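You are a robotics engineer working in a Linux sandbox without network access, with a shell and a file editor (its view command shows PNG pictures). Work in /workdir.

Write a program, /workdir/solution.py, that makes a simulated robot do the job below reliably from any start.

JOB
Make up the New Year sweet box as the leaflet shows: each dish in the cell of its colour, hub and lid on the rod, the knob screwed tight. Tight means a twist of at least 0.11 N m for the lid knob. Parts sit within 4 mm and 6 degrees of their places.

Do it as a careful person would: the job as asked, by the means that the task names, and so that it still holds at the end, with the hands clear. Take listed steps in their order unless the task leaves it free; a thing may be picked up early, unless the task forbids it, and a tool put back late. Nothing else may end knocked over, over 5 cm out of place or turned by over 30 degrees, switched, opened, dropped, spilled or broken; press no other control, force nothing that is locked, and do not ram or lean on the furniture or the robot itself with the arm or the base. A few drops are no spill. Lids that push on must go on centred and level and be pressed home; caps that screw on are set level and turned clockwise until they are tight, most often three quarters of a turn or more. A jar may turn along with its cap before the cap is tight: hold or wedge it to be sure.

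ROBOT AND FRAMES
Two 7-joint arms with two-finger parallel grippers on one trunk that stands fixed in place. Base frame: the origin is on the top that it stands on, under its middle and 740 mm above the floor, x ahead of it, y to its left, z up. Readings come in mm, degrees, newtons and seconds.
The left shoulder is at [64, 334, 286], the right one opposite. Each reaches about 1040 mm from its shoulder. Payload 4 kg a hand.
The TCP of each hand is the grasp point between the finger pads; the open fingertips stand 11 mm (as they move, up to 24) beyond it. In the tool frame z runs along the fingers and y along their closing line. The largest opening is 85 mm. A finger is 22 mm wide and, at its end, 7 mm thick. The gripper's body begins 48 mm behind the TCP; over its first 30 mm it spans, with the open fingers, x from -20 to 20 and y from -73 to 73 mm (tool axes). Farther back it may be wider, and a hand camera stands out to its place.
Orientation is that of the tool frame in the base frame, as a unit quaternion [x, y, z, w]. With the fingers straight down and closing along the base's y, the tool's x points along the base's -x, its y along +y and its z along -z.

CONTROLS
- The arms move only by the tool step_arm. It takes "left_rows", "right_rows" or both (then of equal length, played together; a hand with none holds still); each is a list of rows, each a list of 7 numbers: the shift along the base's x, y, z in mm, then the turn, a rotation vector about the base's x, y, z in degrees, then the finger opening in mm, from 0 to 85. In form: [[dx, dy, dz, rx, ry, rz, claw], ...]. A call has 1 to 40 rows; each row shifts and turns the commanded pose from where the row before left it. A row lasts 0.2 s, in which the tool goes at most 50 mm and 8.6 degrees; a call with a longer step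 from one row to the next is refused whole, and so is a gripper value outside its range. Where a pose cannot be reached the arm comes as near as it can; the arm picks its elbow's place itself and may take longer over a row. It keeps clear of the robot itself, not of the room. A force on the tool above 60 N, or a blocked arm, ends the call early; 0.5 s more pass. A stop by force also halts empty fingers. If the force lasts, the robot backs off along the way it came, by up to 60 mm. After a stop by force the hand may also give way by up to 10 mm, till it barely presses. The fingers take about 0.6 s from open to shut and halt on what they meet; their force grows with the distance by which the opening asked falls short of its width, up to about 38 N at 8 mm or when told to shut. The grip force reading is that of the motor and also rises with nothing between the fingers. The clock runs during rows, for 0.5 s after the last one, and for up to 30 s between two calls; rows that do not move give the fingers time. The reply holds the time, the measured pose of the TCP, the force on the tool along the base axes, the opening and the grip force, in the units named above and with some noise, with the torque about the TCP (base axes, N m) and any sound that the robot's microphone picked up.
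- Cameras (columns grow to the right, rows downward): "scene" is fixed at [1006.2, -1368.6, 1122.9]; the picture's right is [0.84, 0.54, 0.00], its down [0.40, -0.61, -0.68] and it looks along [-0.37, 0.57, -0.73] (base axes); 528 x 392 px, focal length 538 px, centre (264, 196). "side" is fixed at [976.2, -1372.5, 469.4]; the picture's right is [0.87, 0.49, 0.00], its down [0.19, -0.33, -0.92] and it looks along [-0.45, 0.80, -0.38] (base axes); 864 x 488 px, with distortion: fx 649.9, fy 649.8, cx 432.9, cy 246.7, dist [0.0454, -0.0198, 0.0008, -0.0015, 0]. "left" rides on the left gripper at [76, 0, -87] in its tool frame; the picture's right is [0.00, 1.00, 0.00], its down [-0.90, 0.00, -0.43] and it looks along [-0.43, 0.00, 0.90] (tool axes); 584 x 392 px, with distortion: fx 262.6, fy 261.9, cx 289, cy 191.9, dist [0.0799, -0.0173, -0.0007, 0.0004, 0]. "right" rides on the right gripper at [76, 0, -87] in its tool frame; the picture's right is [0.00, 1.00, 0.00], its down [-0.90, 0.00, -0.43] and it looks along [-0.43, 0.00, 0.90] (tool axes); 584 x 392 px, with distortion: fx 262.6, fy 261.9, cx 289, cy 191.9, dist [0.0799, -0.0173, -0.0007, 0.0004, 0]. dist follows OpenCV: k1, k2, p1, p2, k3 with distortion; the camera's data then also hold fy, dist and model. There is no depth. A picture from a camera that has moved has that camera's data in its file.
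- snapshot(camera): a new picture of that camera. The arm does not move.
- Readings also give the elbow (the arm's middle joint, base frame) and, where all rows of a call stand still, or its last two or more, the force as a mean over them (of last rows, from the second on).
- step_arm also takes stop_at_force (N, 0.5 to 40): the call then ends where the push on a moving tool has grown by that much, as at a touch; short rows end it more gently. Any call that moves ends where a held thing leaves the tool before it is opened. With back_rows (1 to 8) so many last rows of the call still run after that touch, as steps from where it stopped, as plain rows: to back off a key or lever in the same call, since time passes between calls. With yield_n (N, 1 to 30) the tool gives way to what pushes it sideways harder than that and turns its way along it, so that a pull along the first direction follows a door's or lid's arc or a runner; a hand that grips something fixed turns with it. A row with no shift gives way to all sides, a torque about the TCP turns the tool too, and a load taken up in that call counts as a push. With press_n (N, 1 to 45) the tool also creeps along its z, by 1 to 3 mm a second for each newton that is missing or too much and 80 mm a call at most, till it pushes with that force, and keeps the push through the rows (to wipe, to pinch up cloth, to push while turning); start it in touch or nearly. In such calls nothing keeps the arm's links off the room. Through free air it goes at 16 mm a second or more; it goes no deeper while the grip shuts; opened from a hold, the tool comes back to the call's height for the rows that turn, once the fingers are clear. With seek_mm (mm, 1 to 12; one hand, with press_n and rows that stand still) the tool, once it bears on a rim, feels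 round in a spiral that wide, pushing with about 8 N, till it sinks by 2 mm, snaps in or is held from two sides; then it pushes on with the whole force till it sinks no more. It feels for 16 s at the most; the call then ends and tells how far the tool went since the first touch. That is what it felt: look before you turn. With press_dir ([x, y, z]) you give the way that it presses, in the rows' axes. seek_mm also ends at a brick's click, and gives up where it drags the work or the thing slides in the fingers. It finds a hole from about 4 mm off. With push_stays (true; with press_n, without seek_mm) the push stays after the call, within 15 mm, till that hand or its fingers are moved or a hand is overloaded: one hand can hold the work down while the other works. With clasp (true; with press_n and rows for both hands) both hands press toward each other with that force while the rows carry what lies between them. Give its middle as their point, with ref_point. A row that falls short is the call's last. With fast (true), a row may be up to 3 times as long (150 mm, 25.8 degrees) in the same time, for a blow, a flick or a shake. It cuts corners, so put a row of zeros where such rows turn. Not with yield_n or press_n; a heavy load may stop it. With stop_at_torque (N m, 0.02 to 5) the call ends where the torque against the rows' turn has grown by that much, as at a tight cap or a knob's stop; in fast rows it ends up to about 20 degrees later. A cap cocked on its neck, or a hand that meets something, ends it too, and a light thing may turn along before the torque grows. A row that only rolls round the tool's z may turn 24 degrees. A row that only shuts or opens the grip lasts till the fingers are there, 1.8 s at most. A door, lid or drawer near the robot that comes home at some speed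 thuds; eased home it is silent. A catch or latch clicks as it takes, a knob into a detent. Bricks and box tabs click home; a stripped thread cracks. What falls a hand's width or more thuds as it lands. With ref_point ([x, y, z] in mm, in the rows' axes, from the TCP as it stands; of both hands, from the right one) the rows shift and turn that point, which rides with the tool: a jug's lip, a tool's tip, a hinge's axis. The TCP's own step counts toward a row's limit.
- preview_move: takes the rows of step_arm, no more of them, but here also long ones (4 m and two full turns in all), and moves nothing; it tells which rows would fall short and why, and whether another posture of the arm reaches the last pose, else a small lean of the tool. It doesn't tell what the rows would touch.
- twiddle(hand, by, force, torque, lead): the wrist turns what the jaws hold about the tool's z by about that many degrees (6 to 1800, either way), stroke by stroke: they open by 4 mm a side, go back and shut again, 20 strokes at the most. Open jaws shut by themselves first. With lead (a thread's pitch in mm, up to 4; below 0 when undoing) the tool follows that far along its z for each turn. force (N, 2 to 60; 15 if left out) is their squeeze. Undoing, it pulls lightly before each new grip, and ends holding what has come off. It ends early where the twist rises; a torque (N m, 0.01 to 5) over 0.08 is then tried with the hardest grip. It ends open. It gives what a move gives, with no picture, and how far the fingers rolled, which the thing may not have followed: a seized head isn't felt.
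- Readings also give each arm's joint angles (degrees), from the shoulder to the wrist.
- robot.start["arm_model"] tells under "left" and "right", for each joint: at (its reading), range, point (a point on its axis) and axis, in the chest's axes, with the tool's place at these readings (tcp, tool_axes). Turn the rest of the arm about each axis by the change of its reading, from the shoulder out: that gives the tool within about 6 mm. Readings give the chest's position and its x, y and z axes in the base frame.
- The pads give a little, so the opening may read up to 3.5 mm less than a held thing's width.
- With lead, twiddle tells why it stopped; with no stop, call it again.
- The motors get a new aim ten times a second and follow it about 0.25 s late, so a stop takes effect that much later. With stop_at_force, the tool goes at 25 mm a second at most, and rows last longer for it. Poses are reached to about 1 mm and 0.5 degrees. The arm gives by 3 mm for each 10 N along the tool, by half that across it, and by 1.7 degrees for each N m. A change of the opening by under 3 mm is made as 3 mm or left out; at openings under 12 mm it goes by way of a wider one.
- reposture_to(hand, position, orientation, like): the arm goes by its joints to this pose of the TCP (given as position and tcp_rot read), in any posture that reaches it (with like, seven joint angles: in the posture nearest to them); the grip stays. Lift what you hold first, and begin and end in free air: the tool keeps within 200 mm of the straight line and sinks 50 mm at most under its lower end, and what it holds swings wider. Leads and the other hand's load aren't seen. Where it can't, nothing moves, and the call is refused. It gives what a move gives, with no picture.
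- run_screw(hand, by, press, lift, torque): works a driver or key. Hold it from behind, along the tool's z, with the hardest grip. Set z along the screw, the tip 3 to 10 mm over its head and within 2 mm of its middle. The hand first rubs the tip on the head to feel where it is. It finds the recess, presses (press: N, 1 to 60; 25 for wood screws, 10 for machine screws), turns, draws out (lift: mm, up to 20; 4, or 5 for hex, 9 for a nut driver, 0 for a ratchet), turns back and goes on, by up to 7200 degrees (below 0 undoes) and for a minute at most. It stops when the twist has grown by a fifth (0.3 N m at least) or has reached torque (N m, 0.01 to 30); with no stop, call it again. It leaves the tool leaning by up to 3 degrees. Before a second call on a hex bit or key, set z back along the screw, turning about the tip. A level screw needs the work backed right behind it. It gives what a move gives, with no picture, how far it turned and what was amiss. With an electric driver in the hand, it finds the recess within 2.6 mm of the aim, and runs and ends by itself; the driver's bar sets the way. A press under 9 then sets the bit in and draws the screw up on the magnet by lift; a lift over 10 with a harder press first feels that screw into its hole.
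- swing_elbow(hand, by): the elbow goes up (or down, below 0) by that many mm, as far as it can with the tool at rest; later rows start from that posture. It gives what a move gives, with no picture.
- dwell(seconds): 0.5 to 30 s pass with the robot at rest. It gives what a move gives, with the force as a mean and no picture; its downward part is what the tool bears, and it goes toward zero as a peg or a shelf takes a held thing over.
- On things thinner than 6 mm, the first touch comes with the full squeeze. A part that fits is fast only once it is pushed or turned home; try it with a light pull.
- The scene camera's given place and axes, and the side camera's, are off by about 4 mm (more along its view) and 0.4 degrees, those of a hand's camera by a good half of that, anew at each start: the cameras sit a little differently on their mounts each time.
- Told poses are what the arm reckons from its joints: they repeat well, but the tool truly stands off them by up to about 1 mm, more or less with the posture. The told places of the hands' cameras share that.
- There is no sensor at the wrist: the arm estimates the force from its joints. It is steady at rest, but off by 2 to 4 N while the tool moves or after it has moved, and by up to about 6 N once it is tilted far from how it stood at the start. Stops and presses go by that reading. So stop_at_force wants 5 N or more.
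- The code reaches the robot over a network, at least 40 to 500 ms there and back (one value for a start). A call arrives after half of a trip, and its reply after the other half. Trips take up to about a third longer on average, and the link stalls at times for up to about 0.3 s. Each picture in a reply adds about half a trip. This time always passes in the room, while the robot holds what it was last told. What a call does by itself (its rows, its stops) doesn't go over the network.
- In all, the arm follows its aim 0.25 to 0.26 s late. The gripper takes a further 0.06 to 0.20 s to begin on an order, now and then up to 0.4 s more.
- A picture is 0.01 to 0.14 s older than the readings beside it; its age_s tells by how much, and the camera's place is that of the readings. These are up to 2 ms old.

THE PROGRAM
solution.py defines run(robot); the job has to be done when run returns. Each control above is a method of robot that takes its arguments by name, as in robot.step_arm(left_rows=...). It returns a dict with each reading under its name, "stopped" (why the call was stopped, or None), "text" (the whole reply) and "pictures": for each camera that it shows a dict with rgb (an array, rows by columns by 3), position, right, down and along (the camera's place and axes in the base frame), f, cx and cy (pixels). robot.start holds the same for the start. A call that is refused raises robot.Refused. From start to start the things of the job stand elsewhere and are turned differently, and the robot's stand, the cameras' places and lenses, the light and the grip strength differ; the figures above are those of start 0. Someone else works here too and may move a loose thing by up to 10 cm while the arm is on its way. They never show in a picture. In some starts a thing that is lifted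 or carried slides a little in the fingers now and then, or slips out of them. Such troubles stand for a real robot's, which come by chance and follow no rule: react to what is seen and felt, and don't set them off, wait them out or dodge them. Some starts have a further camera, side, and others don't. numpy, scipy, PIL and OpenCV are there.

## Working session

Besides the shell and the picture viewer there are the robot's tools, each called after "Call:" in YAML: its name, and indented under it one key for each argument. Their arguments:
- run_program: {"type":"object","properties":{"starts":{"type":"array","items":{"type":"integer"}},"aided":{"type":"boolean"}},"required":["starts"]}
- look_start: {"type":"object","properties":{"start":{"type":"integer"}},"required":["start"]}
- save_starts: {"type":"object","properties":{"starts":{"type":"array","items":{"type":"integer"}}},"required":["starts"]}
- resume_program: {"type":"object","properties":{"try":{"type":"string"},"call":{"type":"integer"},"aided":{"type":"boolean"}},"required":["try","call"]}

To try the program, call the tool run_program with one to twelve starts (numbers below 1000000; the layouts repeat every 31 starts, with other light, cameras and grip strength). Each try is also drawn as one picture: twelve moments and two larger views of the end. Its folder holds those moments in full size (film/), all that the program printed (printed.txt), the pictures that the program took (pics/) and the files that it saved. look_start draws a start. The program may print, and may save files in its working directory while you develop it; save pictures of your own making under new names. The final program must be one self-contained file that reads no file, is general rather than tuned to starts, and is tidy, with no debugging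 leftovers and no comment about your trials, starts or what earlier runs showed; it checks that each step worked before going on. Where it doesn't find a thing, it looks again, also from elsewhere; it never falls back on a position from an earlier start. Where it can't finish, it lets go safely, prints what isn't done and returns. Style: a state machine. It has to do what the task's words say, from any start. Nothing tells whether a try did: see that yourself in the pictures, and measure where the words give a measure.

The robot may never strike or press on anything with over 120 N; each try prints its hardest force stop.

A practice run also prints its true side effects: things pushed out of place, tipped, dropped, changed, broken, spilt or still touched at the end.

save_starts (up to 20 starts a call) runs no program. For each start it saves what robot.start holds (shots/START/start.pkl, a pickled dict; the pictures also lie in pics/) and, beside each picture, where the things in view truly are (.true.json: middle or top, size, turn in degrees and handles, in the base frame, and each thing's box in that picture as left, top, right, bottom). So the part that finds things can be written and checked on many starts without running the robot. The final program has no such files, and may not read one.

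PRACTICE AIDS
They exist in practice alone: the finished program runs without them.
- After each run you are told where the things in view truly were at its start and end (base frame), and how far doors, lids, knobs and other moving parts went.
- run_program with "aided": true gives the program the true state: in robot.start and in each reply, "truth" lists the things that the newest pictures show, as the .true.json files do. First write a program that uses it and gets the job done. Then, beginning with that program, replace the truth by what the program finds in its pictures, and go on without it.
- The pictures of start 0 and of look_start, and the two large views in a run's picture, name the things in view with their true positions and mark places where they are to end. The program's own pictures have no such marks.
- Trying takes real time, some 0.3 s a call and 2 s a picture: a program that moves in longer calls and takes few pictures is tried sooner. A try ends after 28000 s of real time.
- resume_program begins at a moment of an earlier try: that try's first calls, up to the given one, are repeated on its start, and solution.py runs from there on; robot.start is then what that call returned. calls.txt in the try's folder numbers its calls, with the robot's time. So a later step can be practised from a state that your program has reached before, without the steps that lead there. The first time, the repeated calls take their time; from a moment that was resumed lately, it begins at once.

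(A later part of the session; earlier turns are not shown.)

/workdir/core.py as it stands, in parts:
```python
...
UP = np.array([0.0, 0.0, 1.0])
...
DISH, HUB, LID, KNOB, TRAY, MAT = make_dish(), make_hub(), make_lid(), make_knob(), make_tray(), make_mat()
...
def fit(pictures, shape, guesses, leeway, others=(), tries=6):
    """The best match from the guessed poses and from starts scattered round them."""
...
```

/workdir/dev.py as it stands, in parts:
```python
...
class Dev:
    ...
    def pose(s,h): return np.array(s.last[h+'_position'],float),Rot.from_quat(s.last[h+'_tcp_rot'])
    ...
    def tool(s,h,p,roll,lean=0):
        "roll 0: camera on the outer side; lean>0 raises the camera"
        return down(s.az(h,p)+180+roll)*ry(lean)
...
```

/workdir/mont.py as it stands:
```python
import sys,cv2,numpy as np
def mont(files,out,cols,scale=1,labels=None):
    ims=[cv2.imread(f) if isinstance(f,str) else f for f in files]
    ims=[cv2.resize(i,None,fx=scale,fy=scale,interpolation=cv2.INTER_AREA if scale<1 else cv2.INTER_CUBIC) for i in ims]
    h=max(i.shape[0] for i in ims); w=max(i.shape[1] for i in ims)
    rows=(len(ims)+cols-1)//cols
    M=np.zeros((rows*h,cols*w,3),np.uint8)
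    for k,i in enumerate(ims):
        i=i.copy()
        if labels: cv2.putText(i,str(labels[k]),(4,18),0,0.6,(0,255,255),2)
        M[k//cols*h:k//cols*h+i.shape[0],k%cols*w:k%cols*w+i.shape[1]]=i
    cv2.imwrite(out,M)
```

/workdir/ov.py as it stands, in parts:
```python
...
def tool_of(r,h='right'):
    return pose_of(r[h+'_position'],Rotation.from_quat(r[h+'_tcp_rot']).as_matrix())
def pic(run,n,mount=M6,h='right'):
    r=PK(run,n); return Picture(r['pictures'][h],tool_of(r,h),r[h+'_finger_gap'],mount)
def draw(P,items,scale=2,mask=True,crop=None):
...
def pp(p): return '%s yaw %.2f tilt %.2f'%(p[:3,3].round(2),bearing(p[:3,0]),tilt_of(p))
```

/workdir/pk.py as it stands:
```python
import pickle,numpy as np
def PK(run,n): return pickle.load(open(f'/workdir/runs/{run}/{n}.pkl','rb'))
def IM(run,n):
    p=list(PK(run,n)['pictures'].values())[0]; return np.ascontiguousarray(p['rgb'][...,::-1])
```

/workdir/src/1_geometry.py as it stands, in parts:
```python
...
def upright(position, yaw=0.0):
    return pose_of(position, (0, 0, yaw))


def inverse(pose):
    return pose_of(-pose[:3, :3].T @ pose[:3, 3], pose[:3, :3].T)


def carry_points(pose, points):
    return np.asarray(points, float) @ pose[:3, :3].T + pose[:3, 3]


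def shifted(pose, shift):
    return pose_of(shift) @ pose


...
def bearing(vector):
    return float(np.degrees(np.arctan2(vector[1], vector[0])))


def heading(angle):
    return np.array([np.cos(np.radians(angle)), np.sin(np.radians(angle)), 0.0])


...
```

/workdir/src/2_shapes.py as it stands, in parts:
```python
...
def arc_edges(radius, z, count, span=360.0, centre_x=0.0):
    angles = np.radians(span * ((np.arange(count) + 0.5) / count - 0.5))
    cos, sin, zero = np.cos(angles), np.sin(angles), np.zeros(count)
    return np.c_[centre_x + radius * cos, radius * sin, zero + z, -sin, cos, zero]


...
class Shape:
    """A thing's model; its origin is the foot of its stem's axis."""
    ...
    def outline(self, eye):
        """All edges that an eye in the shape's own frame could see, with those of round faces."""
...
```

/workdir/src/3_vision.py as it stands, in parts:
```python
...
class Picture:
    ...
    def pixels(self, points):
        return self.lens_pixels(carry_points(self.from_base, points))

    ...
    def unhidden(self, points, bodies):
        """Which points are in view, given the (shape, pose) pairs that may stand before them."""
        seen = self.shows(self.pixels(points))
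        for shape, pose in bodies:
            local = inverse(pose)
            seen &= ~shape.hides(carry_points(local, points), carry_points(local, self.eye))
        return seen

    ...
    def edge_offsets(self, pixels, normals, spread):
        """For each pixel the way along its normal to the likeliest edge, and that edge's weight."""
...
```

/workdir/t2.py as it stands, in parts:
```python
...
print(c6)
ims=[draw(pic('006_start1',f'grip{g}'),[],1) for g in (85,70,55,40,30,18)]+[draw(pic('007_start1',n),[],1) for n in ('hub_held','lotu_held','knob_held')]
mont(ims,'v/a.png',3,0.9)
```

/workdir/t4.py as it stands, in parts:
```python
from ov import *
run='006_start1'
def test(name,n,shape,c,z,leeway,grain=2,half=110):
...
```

```bash
cd /workdir && cat > t5.py <<'EOF'
from ov import *
run='007_start1'
ims=[]
for n,shape,z,yaw in (('hub',HUB,54.5,0),('lotu',DISH,55.5,None),('pean',DISH,55.5,None),('red ',DISH,55.5,None),('drie',DISH,55.5,None),('lid',LID,50,0),('knob',KNOB,27,0)):
    for w in ('held','over'):
        P=pic(run,f'{n}_{w}'); r=PK(run,f'{n}_{w}')
        p=P.tool[:3,3]-z*UP
        if shape is LID: p=p+6*heading(bearing(P.tool[:3,2]))
        ys=[0] if yaw==0 else range(0,360,10)
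        m=fit([P],shape,[upright(p,y) for y in ys],(2,2,2,3,3,5 if yaw is None else .01),tries=8)
        h=inverse(P.tool)@m.pose
        print(n,w,pp(m.pose),'d',(m.pose[:3,3]-p).round(2),'in tool',h[:3,3].round(2),h[:3,2].round(3),'%.2f %d %.2f'%(m.quality,m.count,m.merit))
        if w=='over':
            t=fit([P],TRAY,[upright((577,-605,8))],(2,2,.5,.2,.2,2),[(shape,m.pose)],2); print('    tray',pp(t.pose),'%.2f %d'%(t.quality,t.count))
        ims.append(draw(P,[(shape,m.pose)],3 if shape is not LID else 1.1,crop=460))
mont(ims,'v/a.png',4,0.85)
EOF
python3 t5.py
```

```text
hub held [ 451.81 -721.94  115.25] yaw 0.00 tilt 1.06 d [ 0.01  0.06 -0.85] in tool [-0.16 -0.13 55.35] [-0.016  0.    -1.   ] 0.79 72 0.67
hub over [ 577.37 -604.89   99.25] yaw 0.00 tilt 0.98 d [ 0.37  0.11 -0.55] in tool [ 0.14 -0.35 55.05] [-0.015  0.001 -1.   ] 0.72 70 0.61
    tray [ 577.12 -604.89    8.06] yaw -0.08 tilt 0.08 0.90 317
lotu held [ 502.82 -405.26  114.76] yaw -143.05 tilt 0.07 d [ 0.12  0.44 -0.14] in tool [ 0.19 -0.54 55.64] [ 0.005  0.005 -1.   ] 0.78 78 0.67
lotu over [ 576.86 -537.72   48.43] yaw 89.57 tilt 0.48 d [0.06 0.28 0.13] in tool [-0.18 -0.18 55.37] [ 0.005  0.006 -1.   ] 0.84 73 0.72
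    tray [ 577.02 -604.99    7.96] yaw -0.04 tilt 0.08 0.90 245
pean held [ 307.42 -357.44  114.35] yaw 38.38 tilt 0.25 d [-0.88  0.16  0.25] in tool [-1.03 -0.1  55.25] [-0.002  0.005 -1.   ] 0.82 88 0.72
pean over [ 621.25 -555.72   48.15] yaw 44.14 tilt 0.02 d [-1.35  0.38  0.45] in tool [-1.31 -0.33 55.06] [-0.001  0.005 -1.   ] 0.88 86 0.77
    tray [ 576.76 -604.81    8.12] yaw -0.09 tilt 0.03 0.85 211
red  held [ 446.28 -496.3   114.68] yaw 42.80 tilt 0.40 d [ 0.18 -0.   -0.12] in tool [ 0.24  0.12 55.62] [ 0.002 -0.004 -1.   ] 0.80 80 0.69
red  over [ 531.86 -654.16   47.46] yaw -135.20 tilt 0.18 d [-0.04 -0.36 -0.04] in tool [ 0.26 -0.44 55.54] [-0.002  0.006 -1.   ] 0.90 81 0.78
    tray [ 577.08 -605.19    8.02] yaw -0.07 tilt 0.07 0.79 146
drie held [ 310.62 -548.61  114.83] yaw 124.63 tilt 0.45 d [-0.58  1.09 -0.17] in tool [-1.   -0.4  55.68] [ 0.001  0.006 -1.   ] 0.87 79 0.75
drie over [ 527.52 -554.61   48.59] yaw 137.40 tilt 0.75 d [-0.78  1.09  0.09] in tool [-0.9  -0.34 55.42] [-0.002  0.008 -1.   ] 0.83 80 0.72
    tray [ 577.05 -605.11    7.99] yaw 0.01 tilt 0.08 0.66 243
lid held [ 776.66 -776.25  120.32] yaw -0.00 tilt 0.23 d [ 0.87 -0.19  0.02] in tool [-23.72  -0.24  44.53] [ 0.583  0.002 -0.812] 0.89 104 0.80
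lid over [ 578.07 -604.88   81.63] yaw 0.00 tilt 0.19 d [ 1.07 -0.12 -0.17] in tool [-23.72  -0.41  44.76] [ 0.588 -0.    -0.809] 0.90 105 0.81
    tray [ 576.98 -604.76    7.99] yaw 0.00 tilt 0.03 0.82 226
knob held [ 593.87 -808.17  117.57] yaw -0.01 tilt 1.90 d [-0.13 -0.57 -2.43] in tool [-0.48 -0.1  29.44] [ 0.029  0.001 -1.   ] 0.67 37 0.50
knob over [ 576.67 -605.5    97.63] yaw -0.00 tilt 1.17 d [-0.23 -0.2  -2.57] in tool [-0.31 -0.19 29.57] [ 0.022 -0.001 -1.   ] 0.68 37 0.50
    tray [ 576.86 -605.32    7.69] yaw -0.02 tilt 0.04 0.46 320
```

View /workdir/v/a.png

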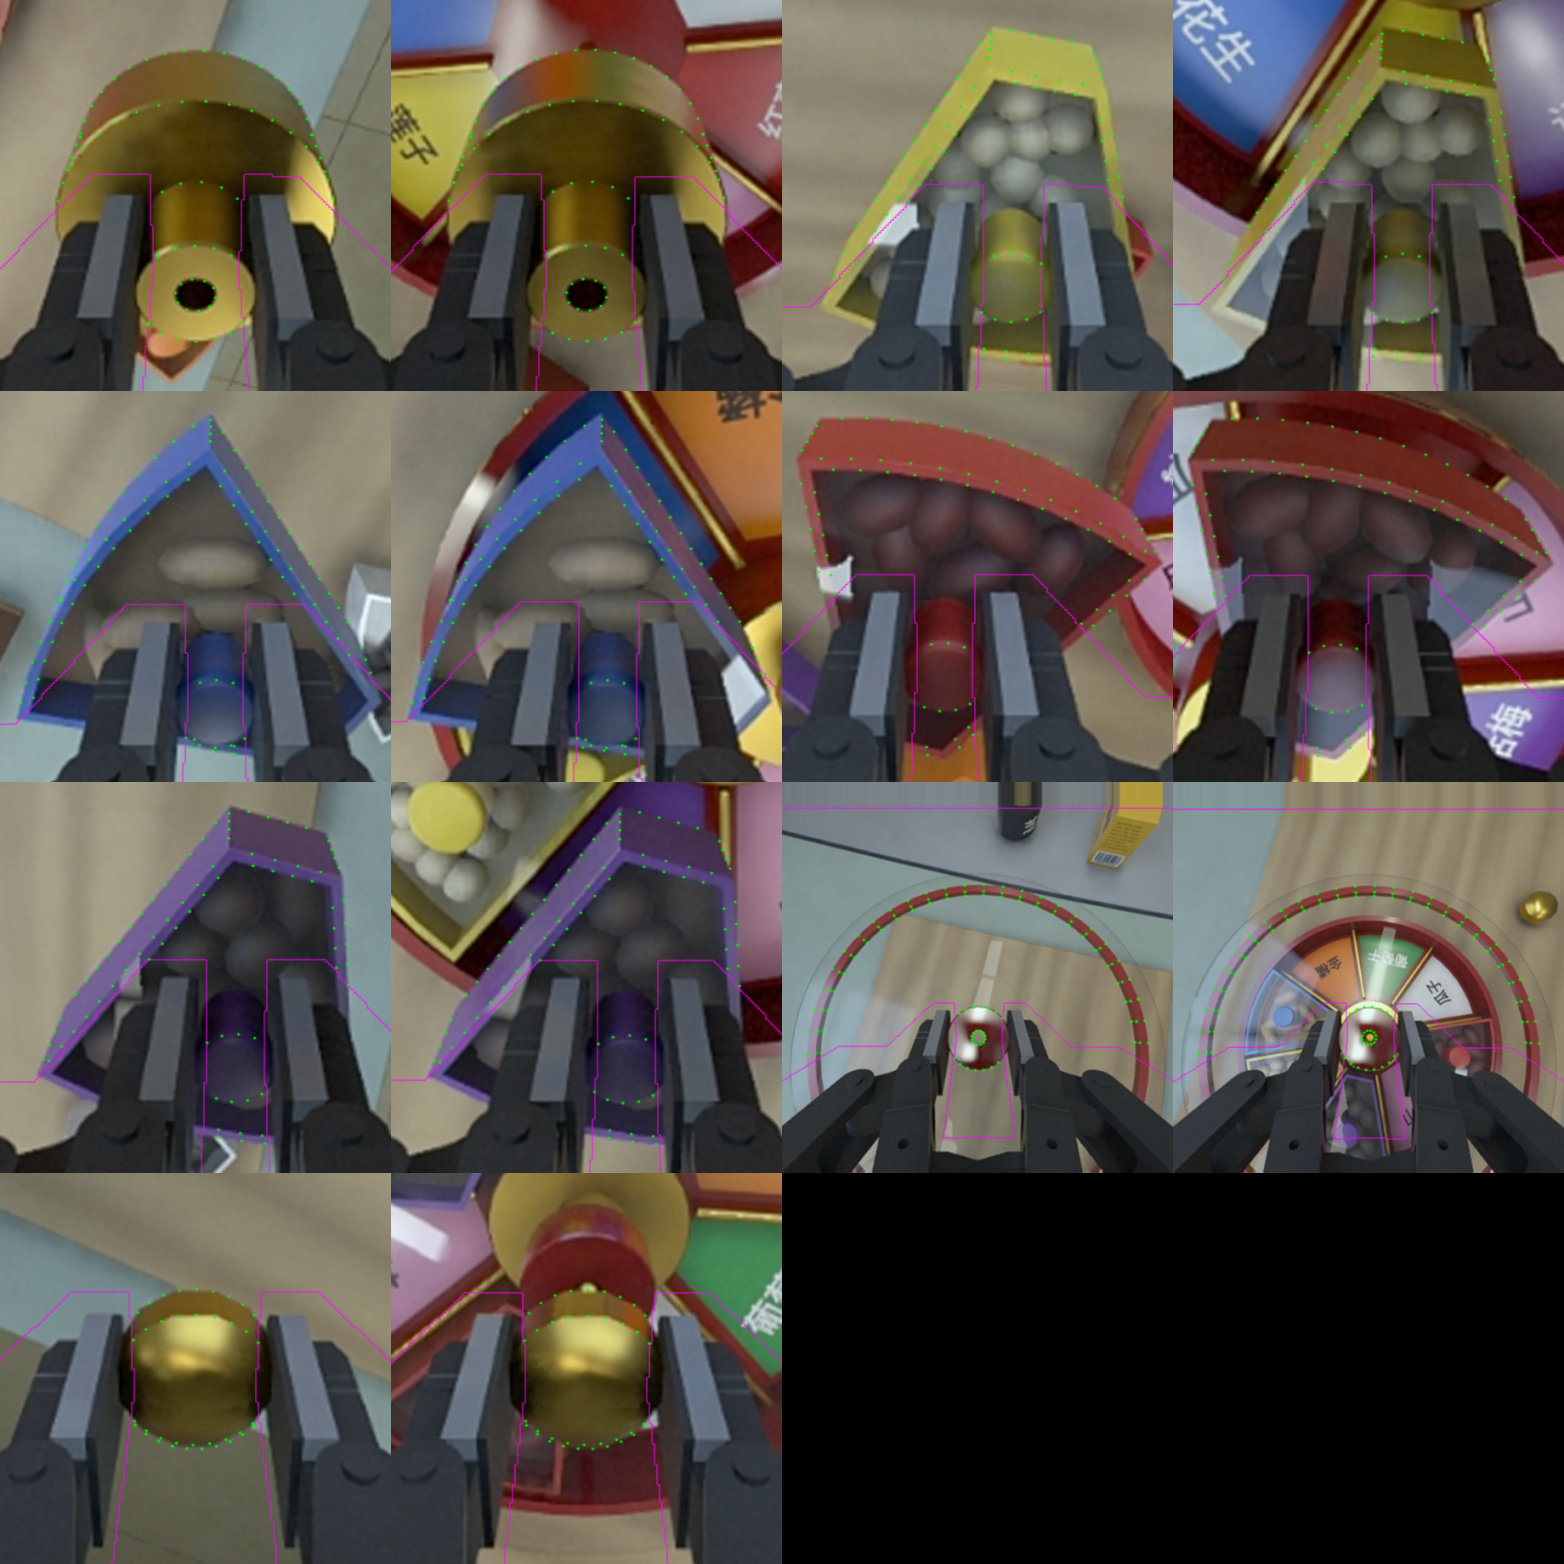

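```bash
cd /workdir && cat > t6.py <<'EOF'
from ov import *
from scipy.optimize import minimize
def knob(p):
    r,z0,z1,rd,zd,zt=p
    return Shape(np.vstack([arc_edges(r,z0,56),arc_edges(r,z1,56)]),None,15,22,rings=((0,r,z0,z1),),dome=(rd,zd,zt))
def hub(p):
    r,z0,z1,rs,zs,rh=p
    return Shape(np.vstack([arc_edges(r,z1,40),arc_edges(r,z0,40),arc_edges(rs,z1,16),arc_edges(rs,zs,20),arc_edges(rh,zs,10)]),None,29,49,rings=((0,r,z0,z1),(0,rs,z1,zs)))
def solve(make,p,groups):
    p=np.array(p,float)
    x=np.r_[p,np.zeros(2*len(groups))]
    for spread in (2,1.5,1.2,1,1,.8,.8):
        sh=make(x[:6]); data=[]
        for g,(Ps,pose) in enumerate(groups):
            po=shifted(pose,[*x[6+2*g:8+2*g],0])
            for P in Ps:
                eye=carry_points(inverse(po),P.eye); e=sh.outline(eye); vis=P.unhidden(carry_points(po,e[:,:3]),[(sh,po)])
                pts=carry_points(po,e[vis,:3]); px=P.pixels(pts); runs=P.pixels(pts+.1*e[vis,3:])-px; n=runs[:,::-1]*(-1,1)/np.linalg.norm(runs,axis=1)[:,None]
                o,w=P.edge_offsets(px,n,spread); data.append((g,P,eye,vis,px+o[:,None]*n,n,w))
        def res(x):
            sh=make(x[:6]); out=[]
            for g,P,eye,vis,q,n,w in data:
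                po=shifted(groups[g][1],[*x[6+2*g:8+2*g],0])
                out.append(np.sqrt(w)*((P.pixels(carry_points(po,sh.outline(eye)[vis,:3]))-q)*n).sum(1))
            return np.concatenate(out)
        s=least_squares(res,x,loss='cauchy',f_scale=.4*spread); x=s.x
    print(x.round(2),np.median(abs(s.fun)))
    return [draw(P,[(make(x[:6]),shifted(pose,[*x[6+2*g:8+2*g],0]))],5,crop=400) for g,(Ps,pose) in enumerate(groups) for P in Ps]
def held(n,z):
    P=pic('007_start1',n); return [P],upright(P.tool[:3,3]-z*UP)
ims=solve(knob,(14.6,6,14.5,14.6,13,22),[([pic('006_start1',f'knob{k}') for k in range(5)],upright((595.8,-809.6,8))),held('knob_held',26.7),held('knob_over',26.7)])
ims+=solve(hub,(28.6,0,28,10.8,49.2,3.6),[([pic('006_start1',f'hub{k}') for k in range(6)],upright((451.7,-721.9,8))),held('hub_held',54.5),held('hub_over',54.5)])
mont(ims,'v/a.png',4,1)
EOF
python3 t6.py
```

```text
[14.62  6.87 15.88 15.26 12.35 23.26  0.11  0.18  0.5   1.73  0.39  1.86] 0.2647029209764674
[ 2.855e+01 -4.600e-01  2.801e+01  1.065e+01  4.952e+01  3.570e+00
 -1.000e-02 -6.000e-02  8.000e-02  2.600e-01  2.600e-01  1.200e-01] 0.3735158178119801
```

View /workdir/v/a.png

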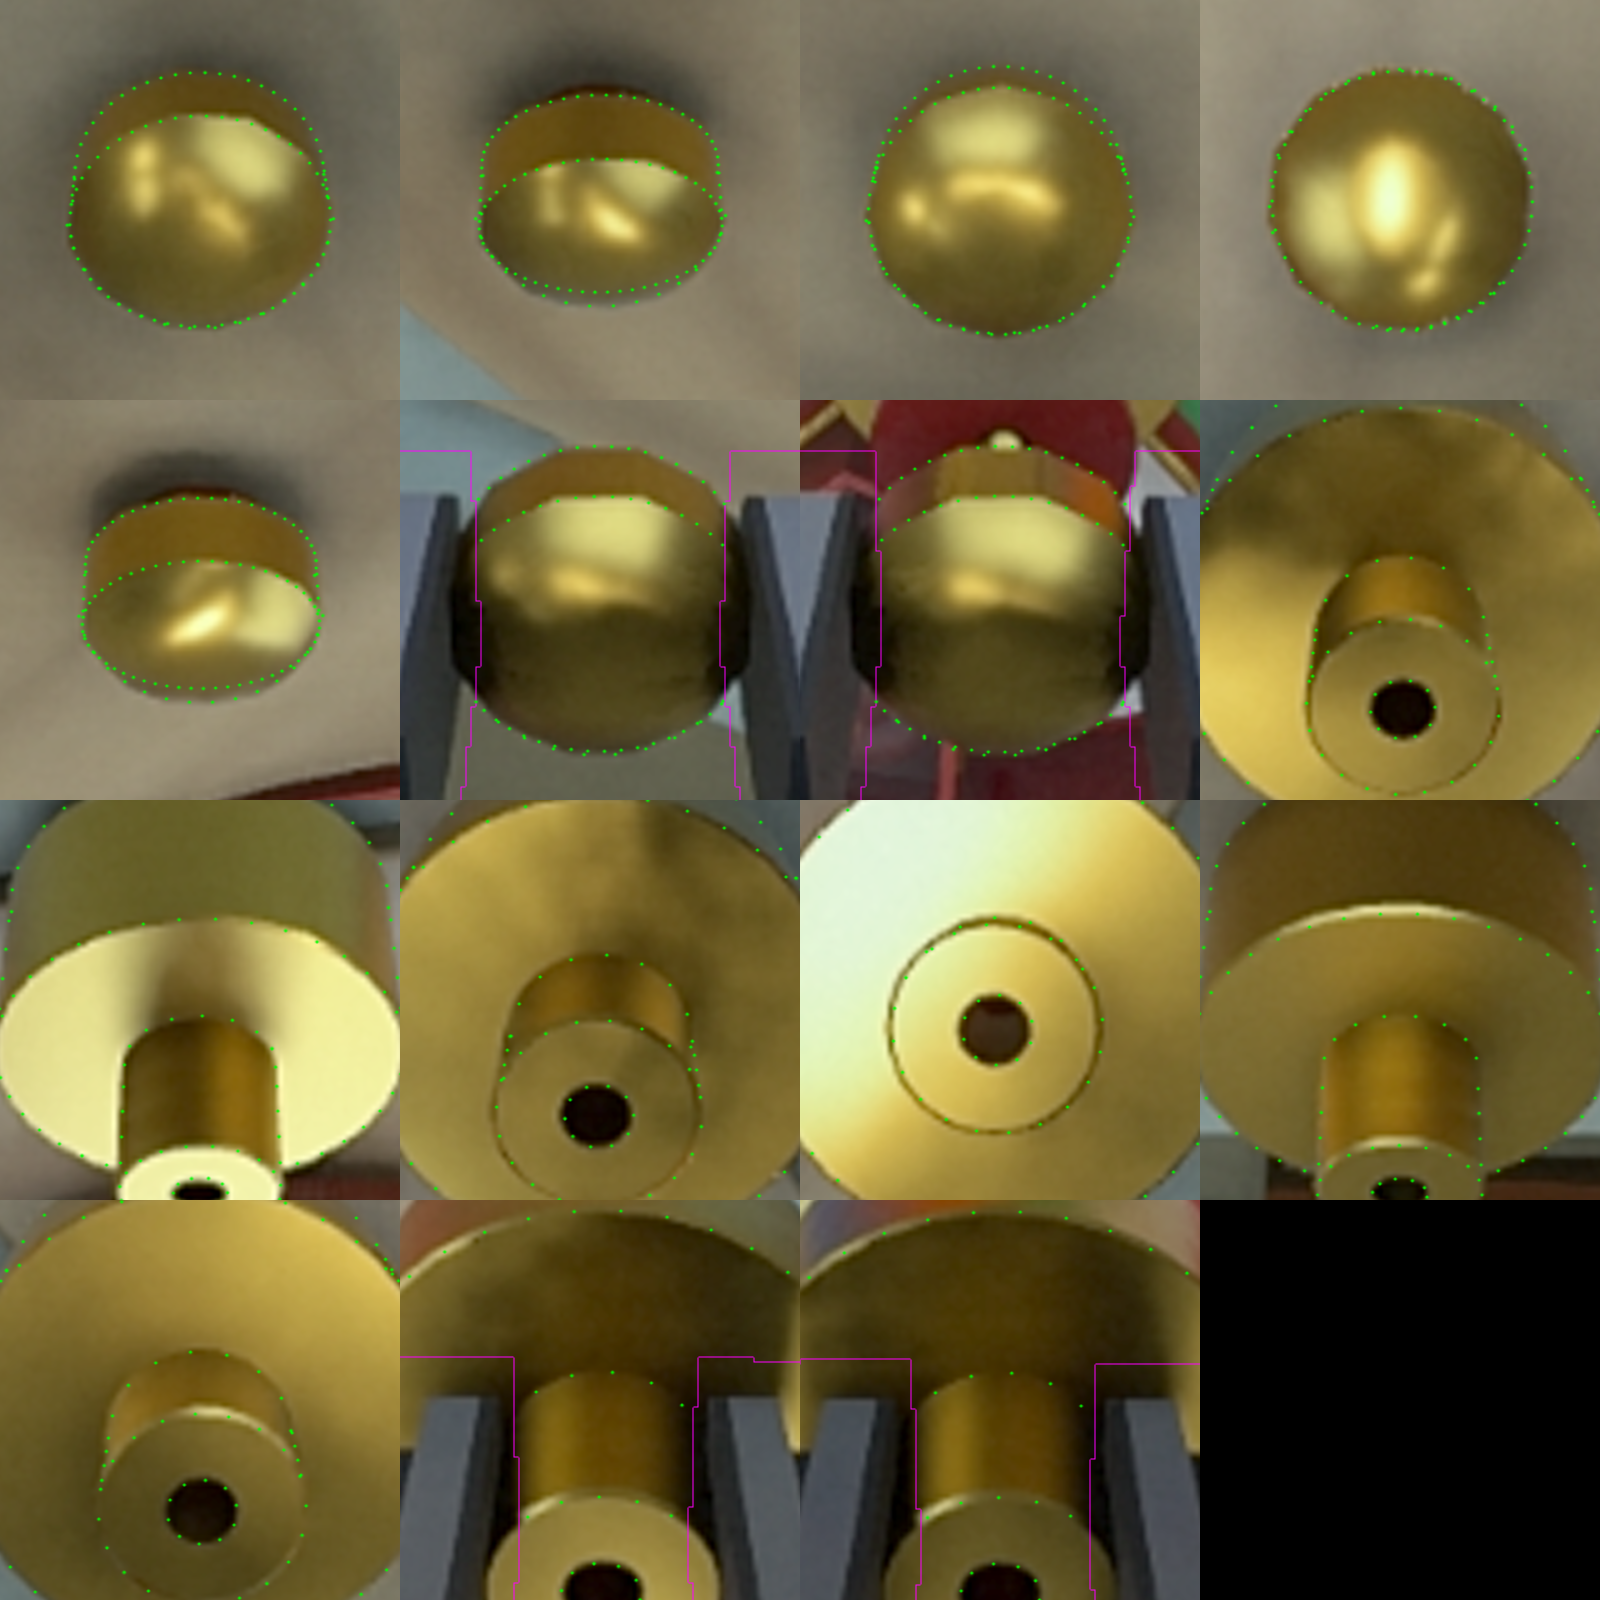

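```bash
cd /workdir && python3 - <<'EOF'
from ov import *
for n in ('knob_held','knob_over','knob_down','hub_held','hub_over','lid_held','lid_over'):
    r=PK('007_start1',n); print(n,r['right_position'],[ (t['name'],t['centre'],t['tilt'],t['yaw'],t['foot_top_z']) for t in r['truth'] if n[:3] in t['name']], tool_of(r)[:3,0].round(2))
EOF
```

```text
knob_held [594.0, -807.6, 147.0] [('lid knob', [595.0, -807.0, 130.0], 0, 58.0, [119.0, 141.0])] [ 0.31  0.95 -0.  ]
knob_over [576.9, -605.3, 127.2] [('lid knob', [577.0, -605.0, 110.0], 0, 58.0, [99.0, 121.0])] [0.31 0.95 0.  ]
knob_down [577.0, -606.1, 113.2] [('lid knob', [577.0, -605.0, 96.0], 0, 57.0, [85.0, 107.0])] [0.31 0.95 0.  ]
hub_held [451.8, -722.0, 170.6] [('centre hub', [452.0, -722.0, 141.0], 0, -161.0, [116.0, 165.0])] [ 0.88 -0.47  0.  ]
hub_over [577.0, -605.0, 154.3] [('centre hub', [577.0, -605.0, 124.0], 0, -161.0, [100.0, 149.0])] [ 0.88 -0.47  0.  ]
lid_held [770.7, -772.9, 170.3] [('sweet box lid', [777.0, -777.0, 140.0], 0, -46.0, [120.0, 161.0]), ('lid knob', [596.0, -810.0, 19.0], 0, 58.0, [8.0, 30.0])] [ 0.69 -0.43  0.59]
lid_over [571.9, -601.6, 131.8] [('sweet box lid', [578.0, -605.0, 102.0], 0, -46.0, [81.0, 122.0]), ('lid knob', [596.0, -810.0, 19.0], 0, 58.0, [8.0, 30.0])] [ 0.69 -0.43  0.59]
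```

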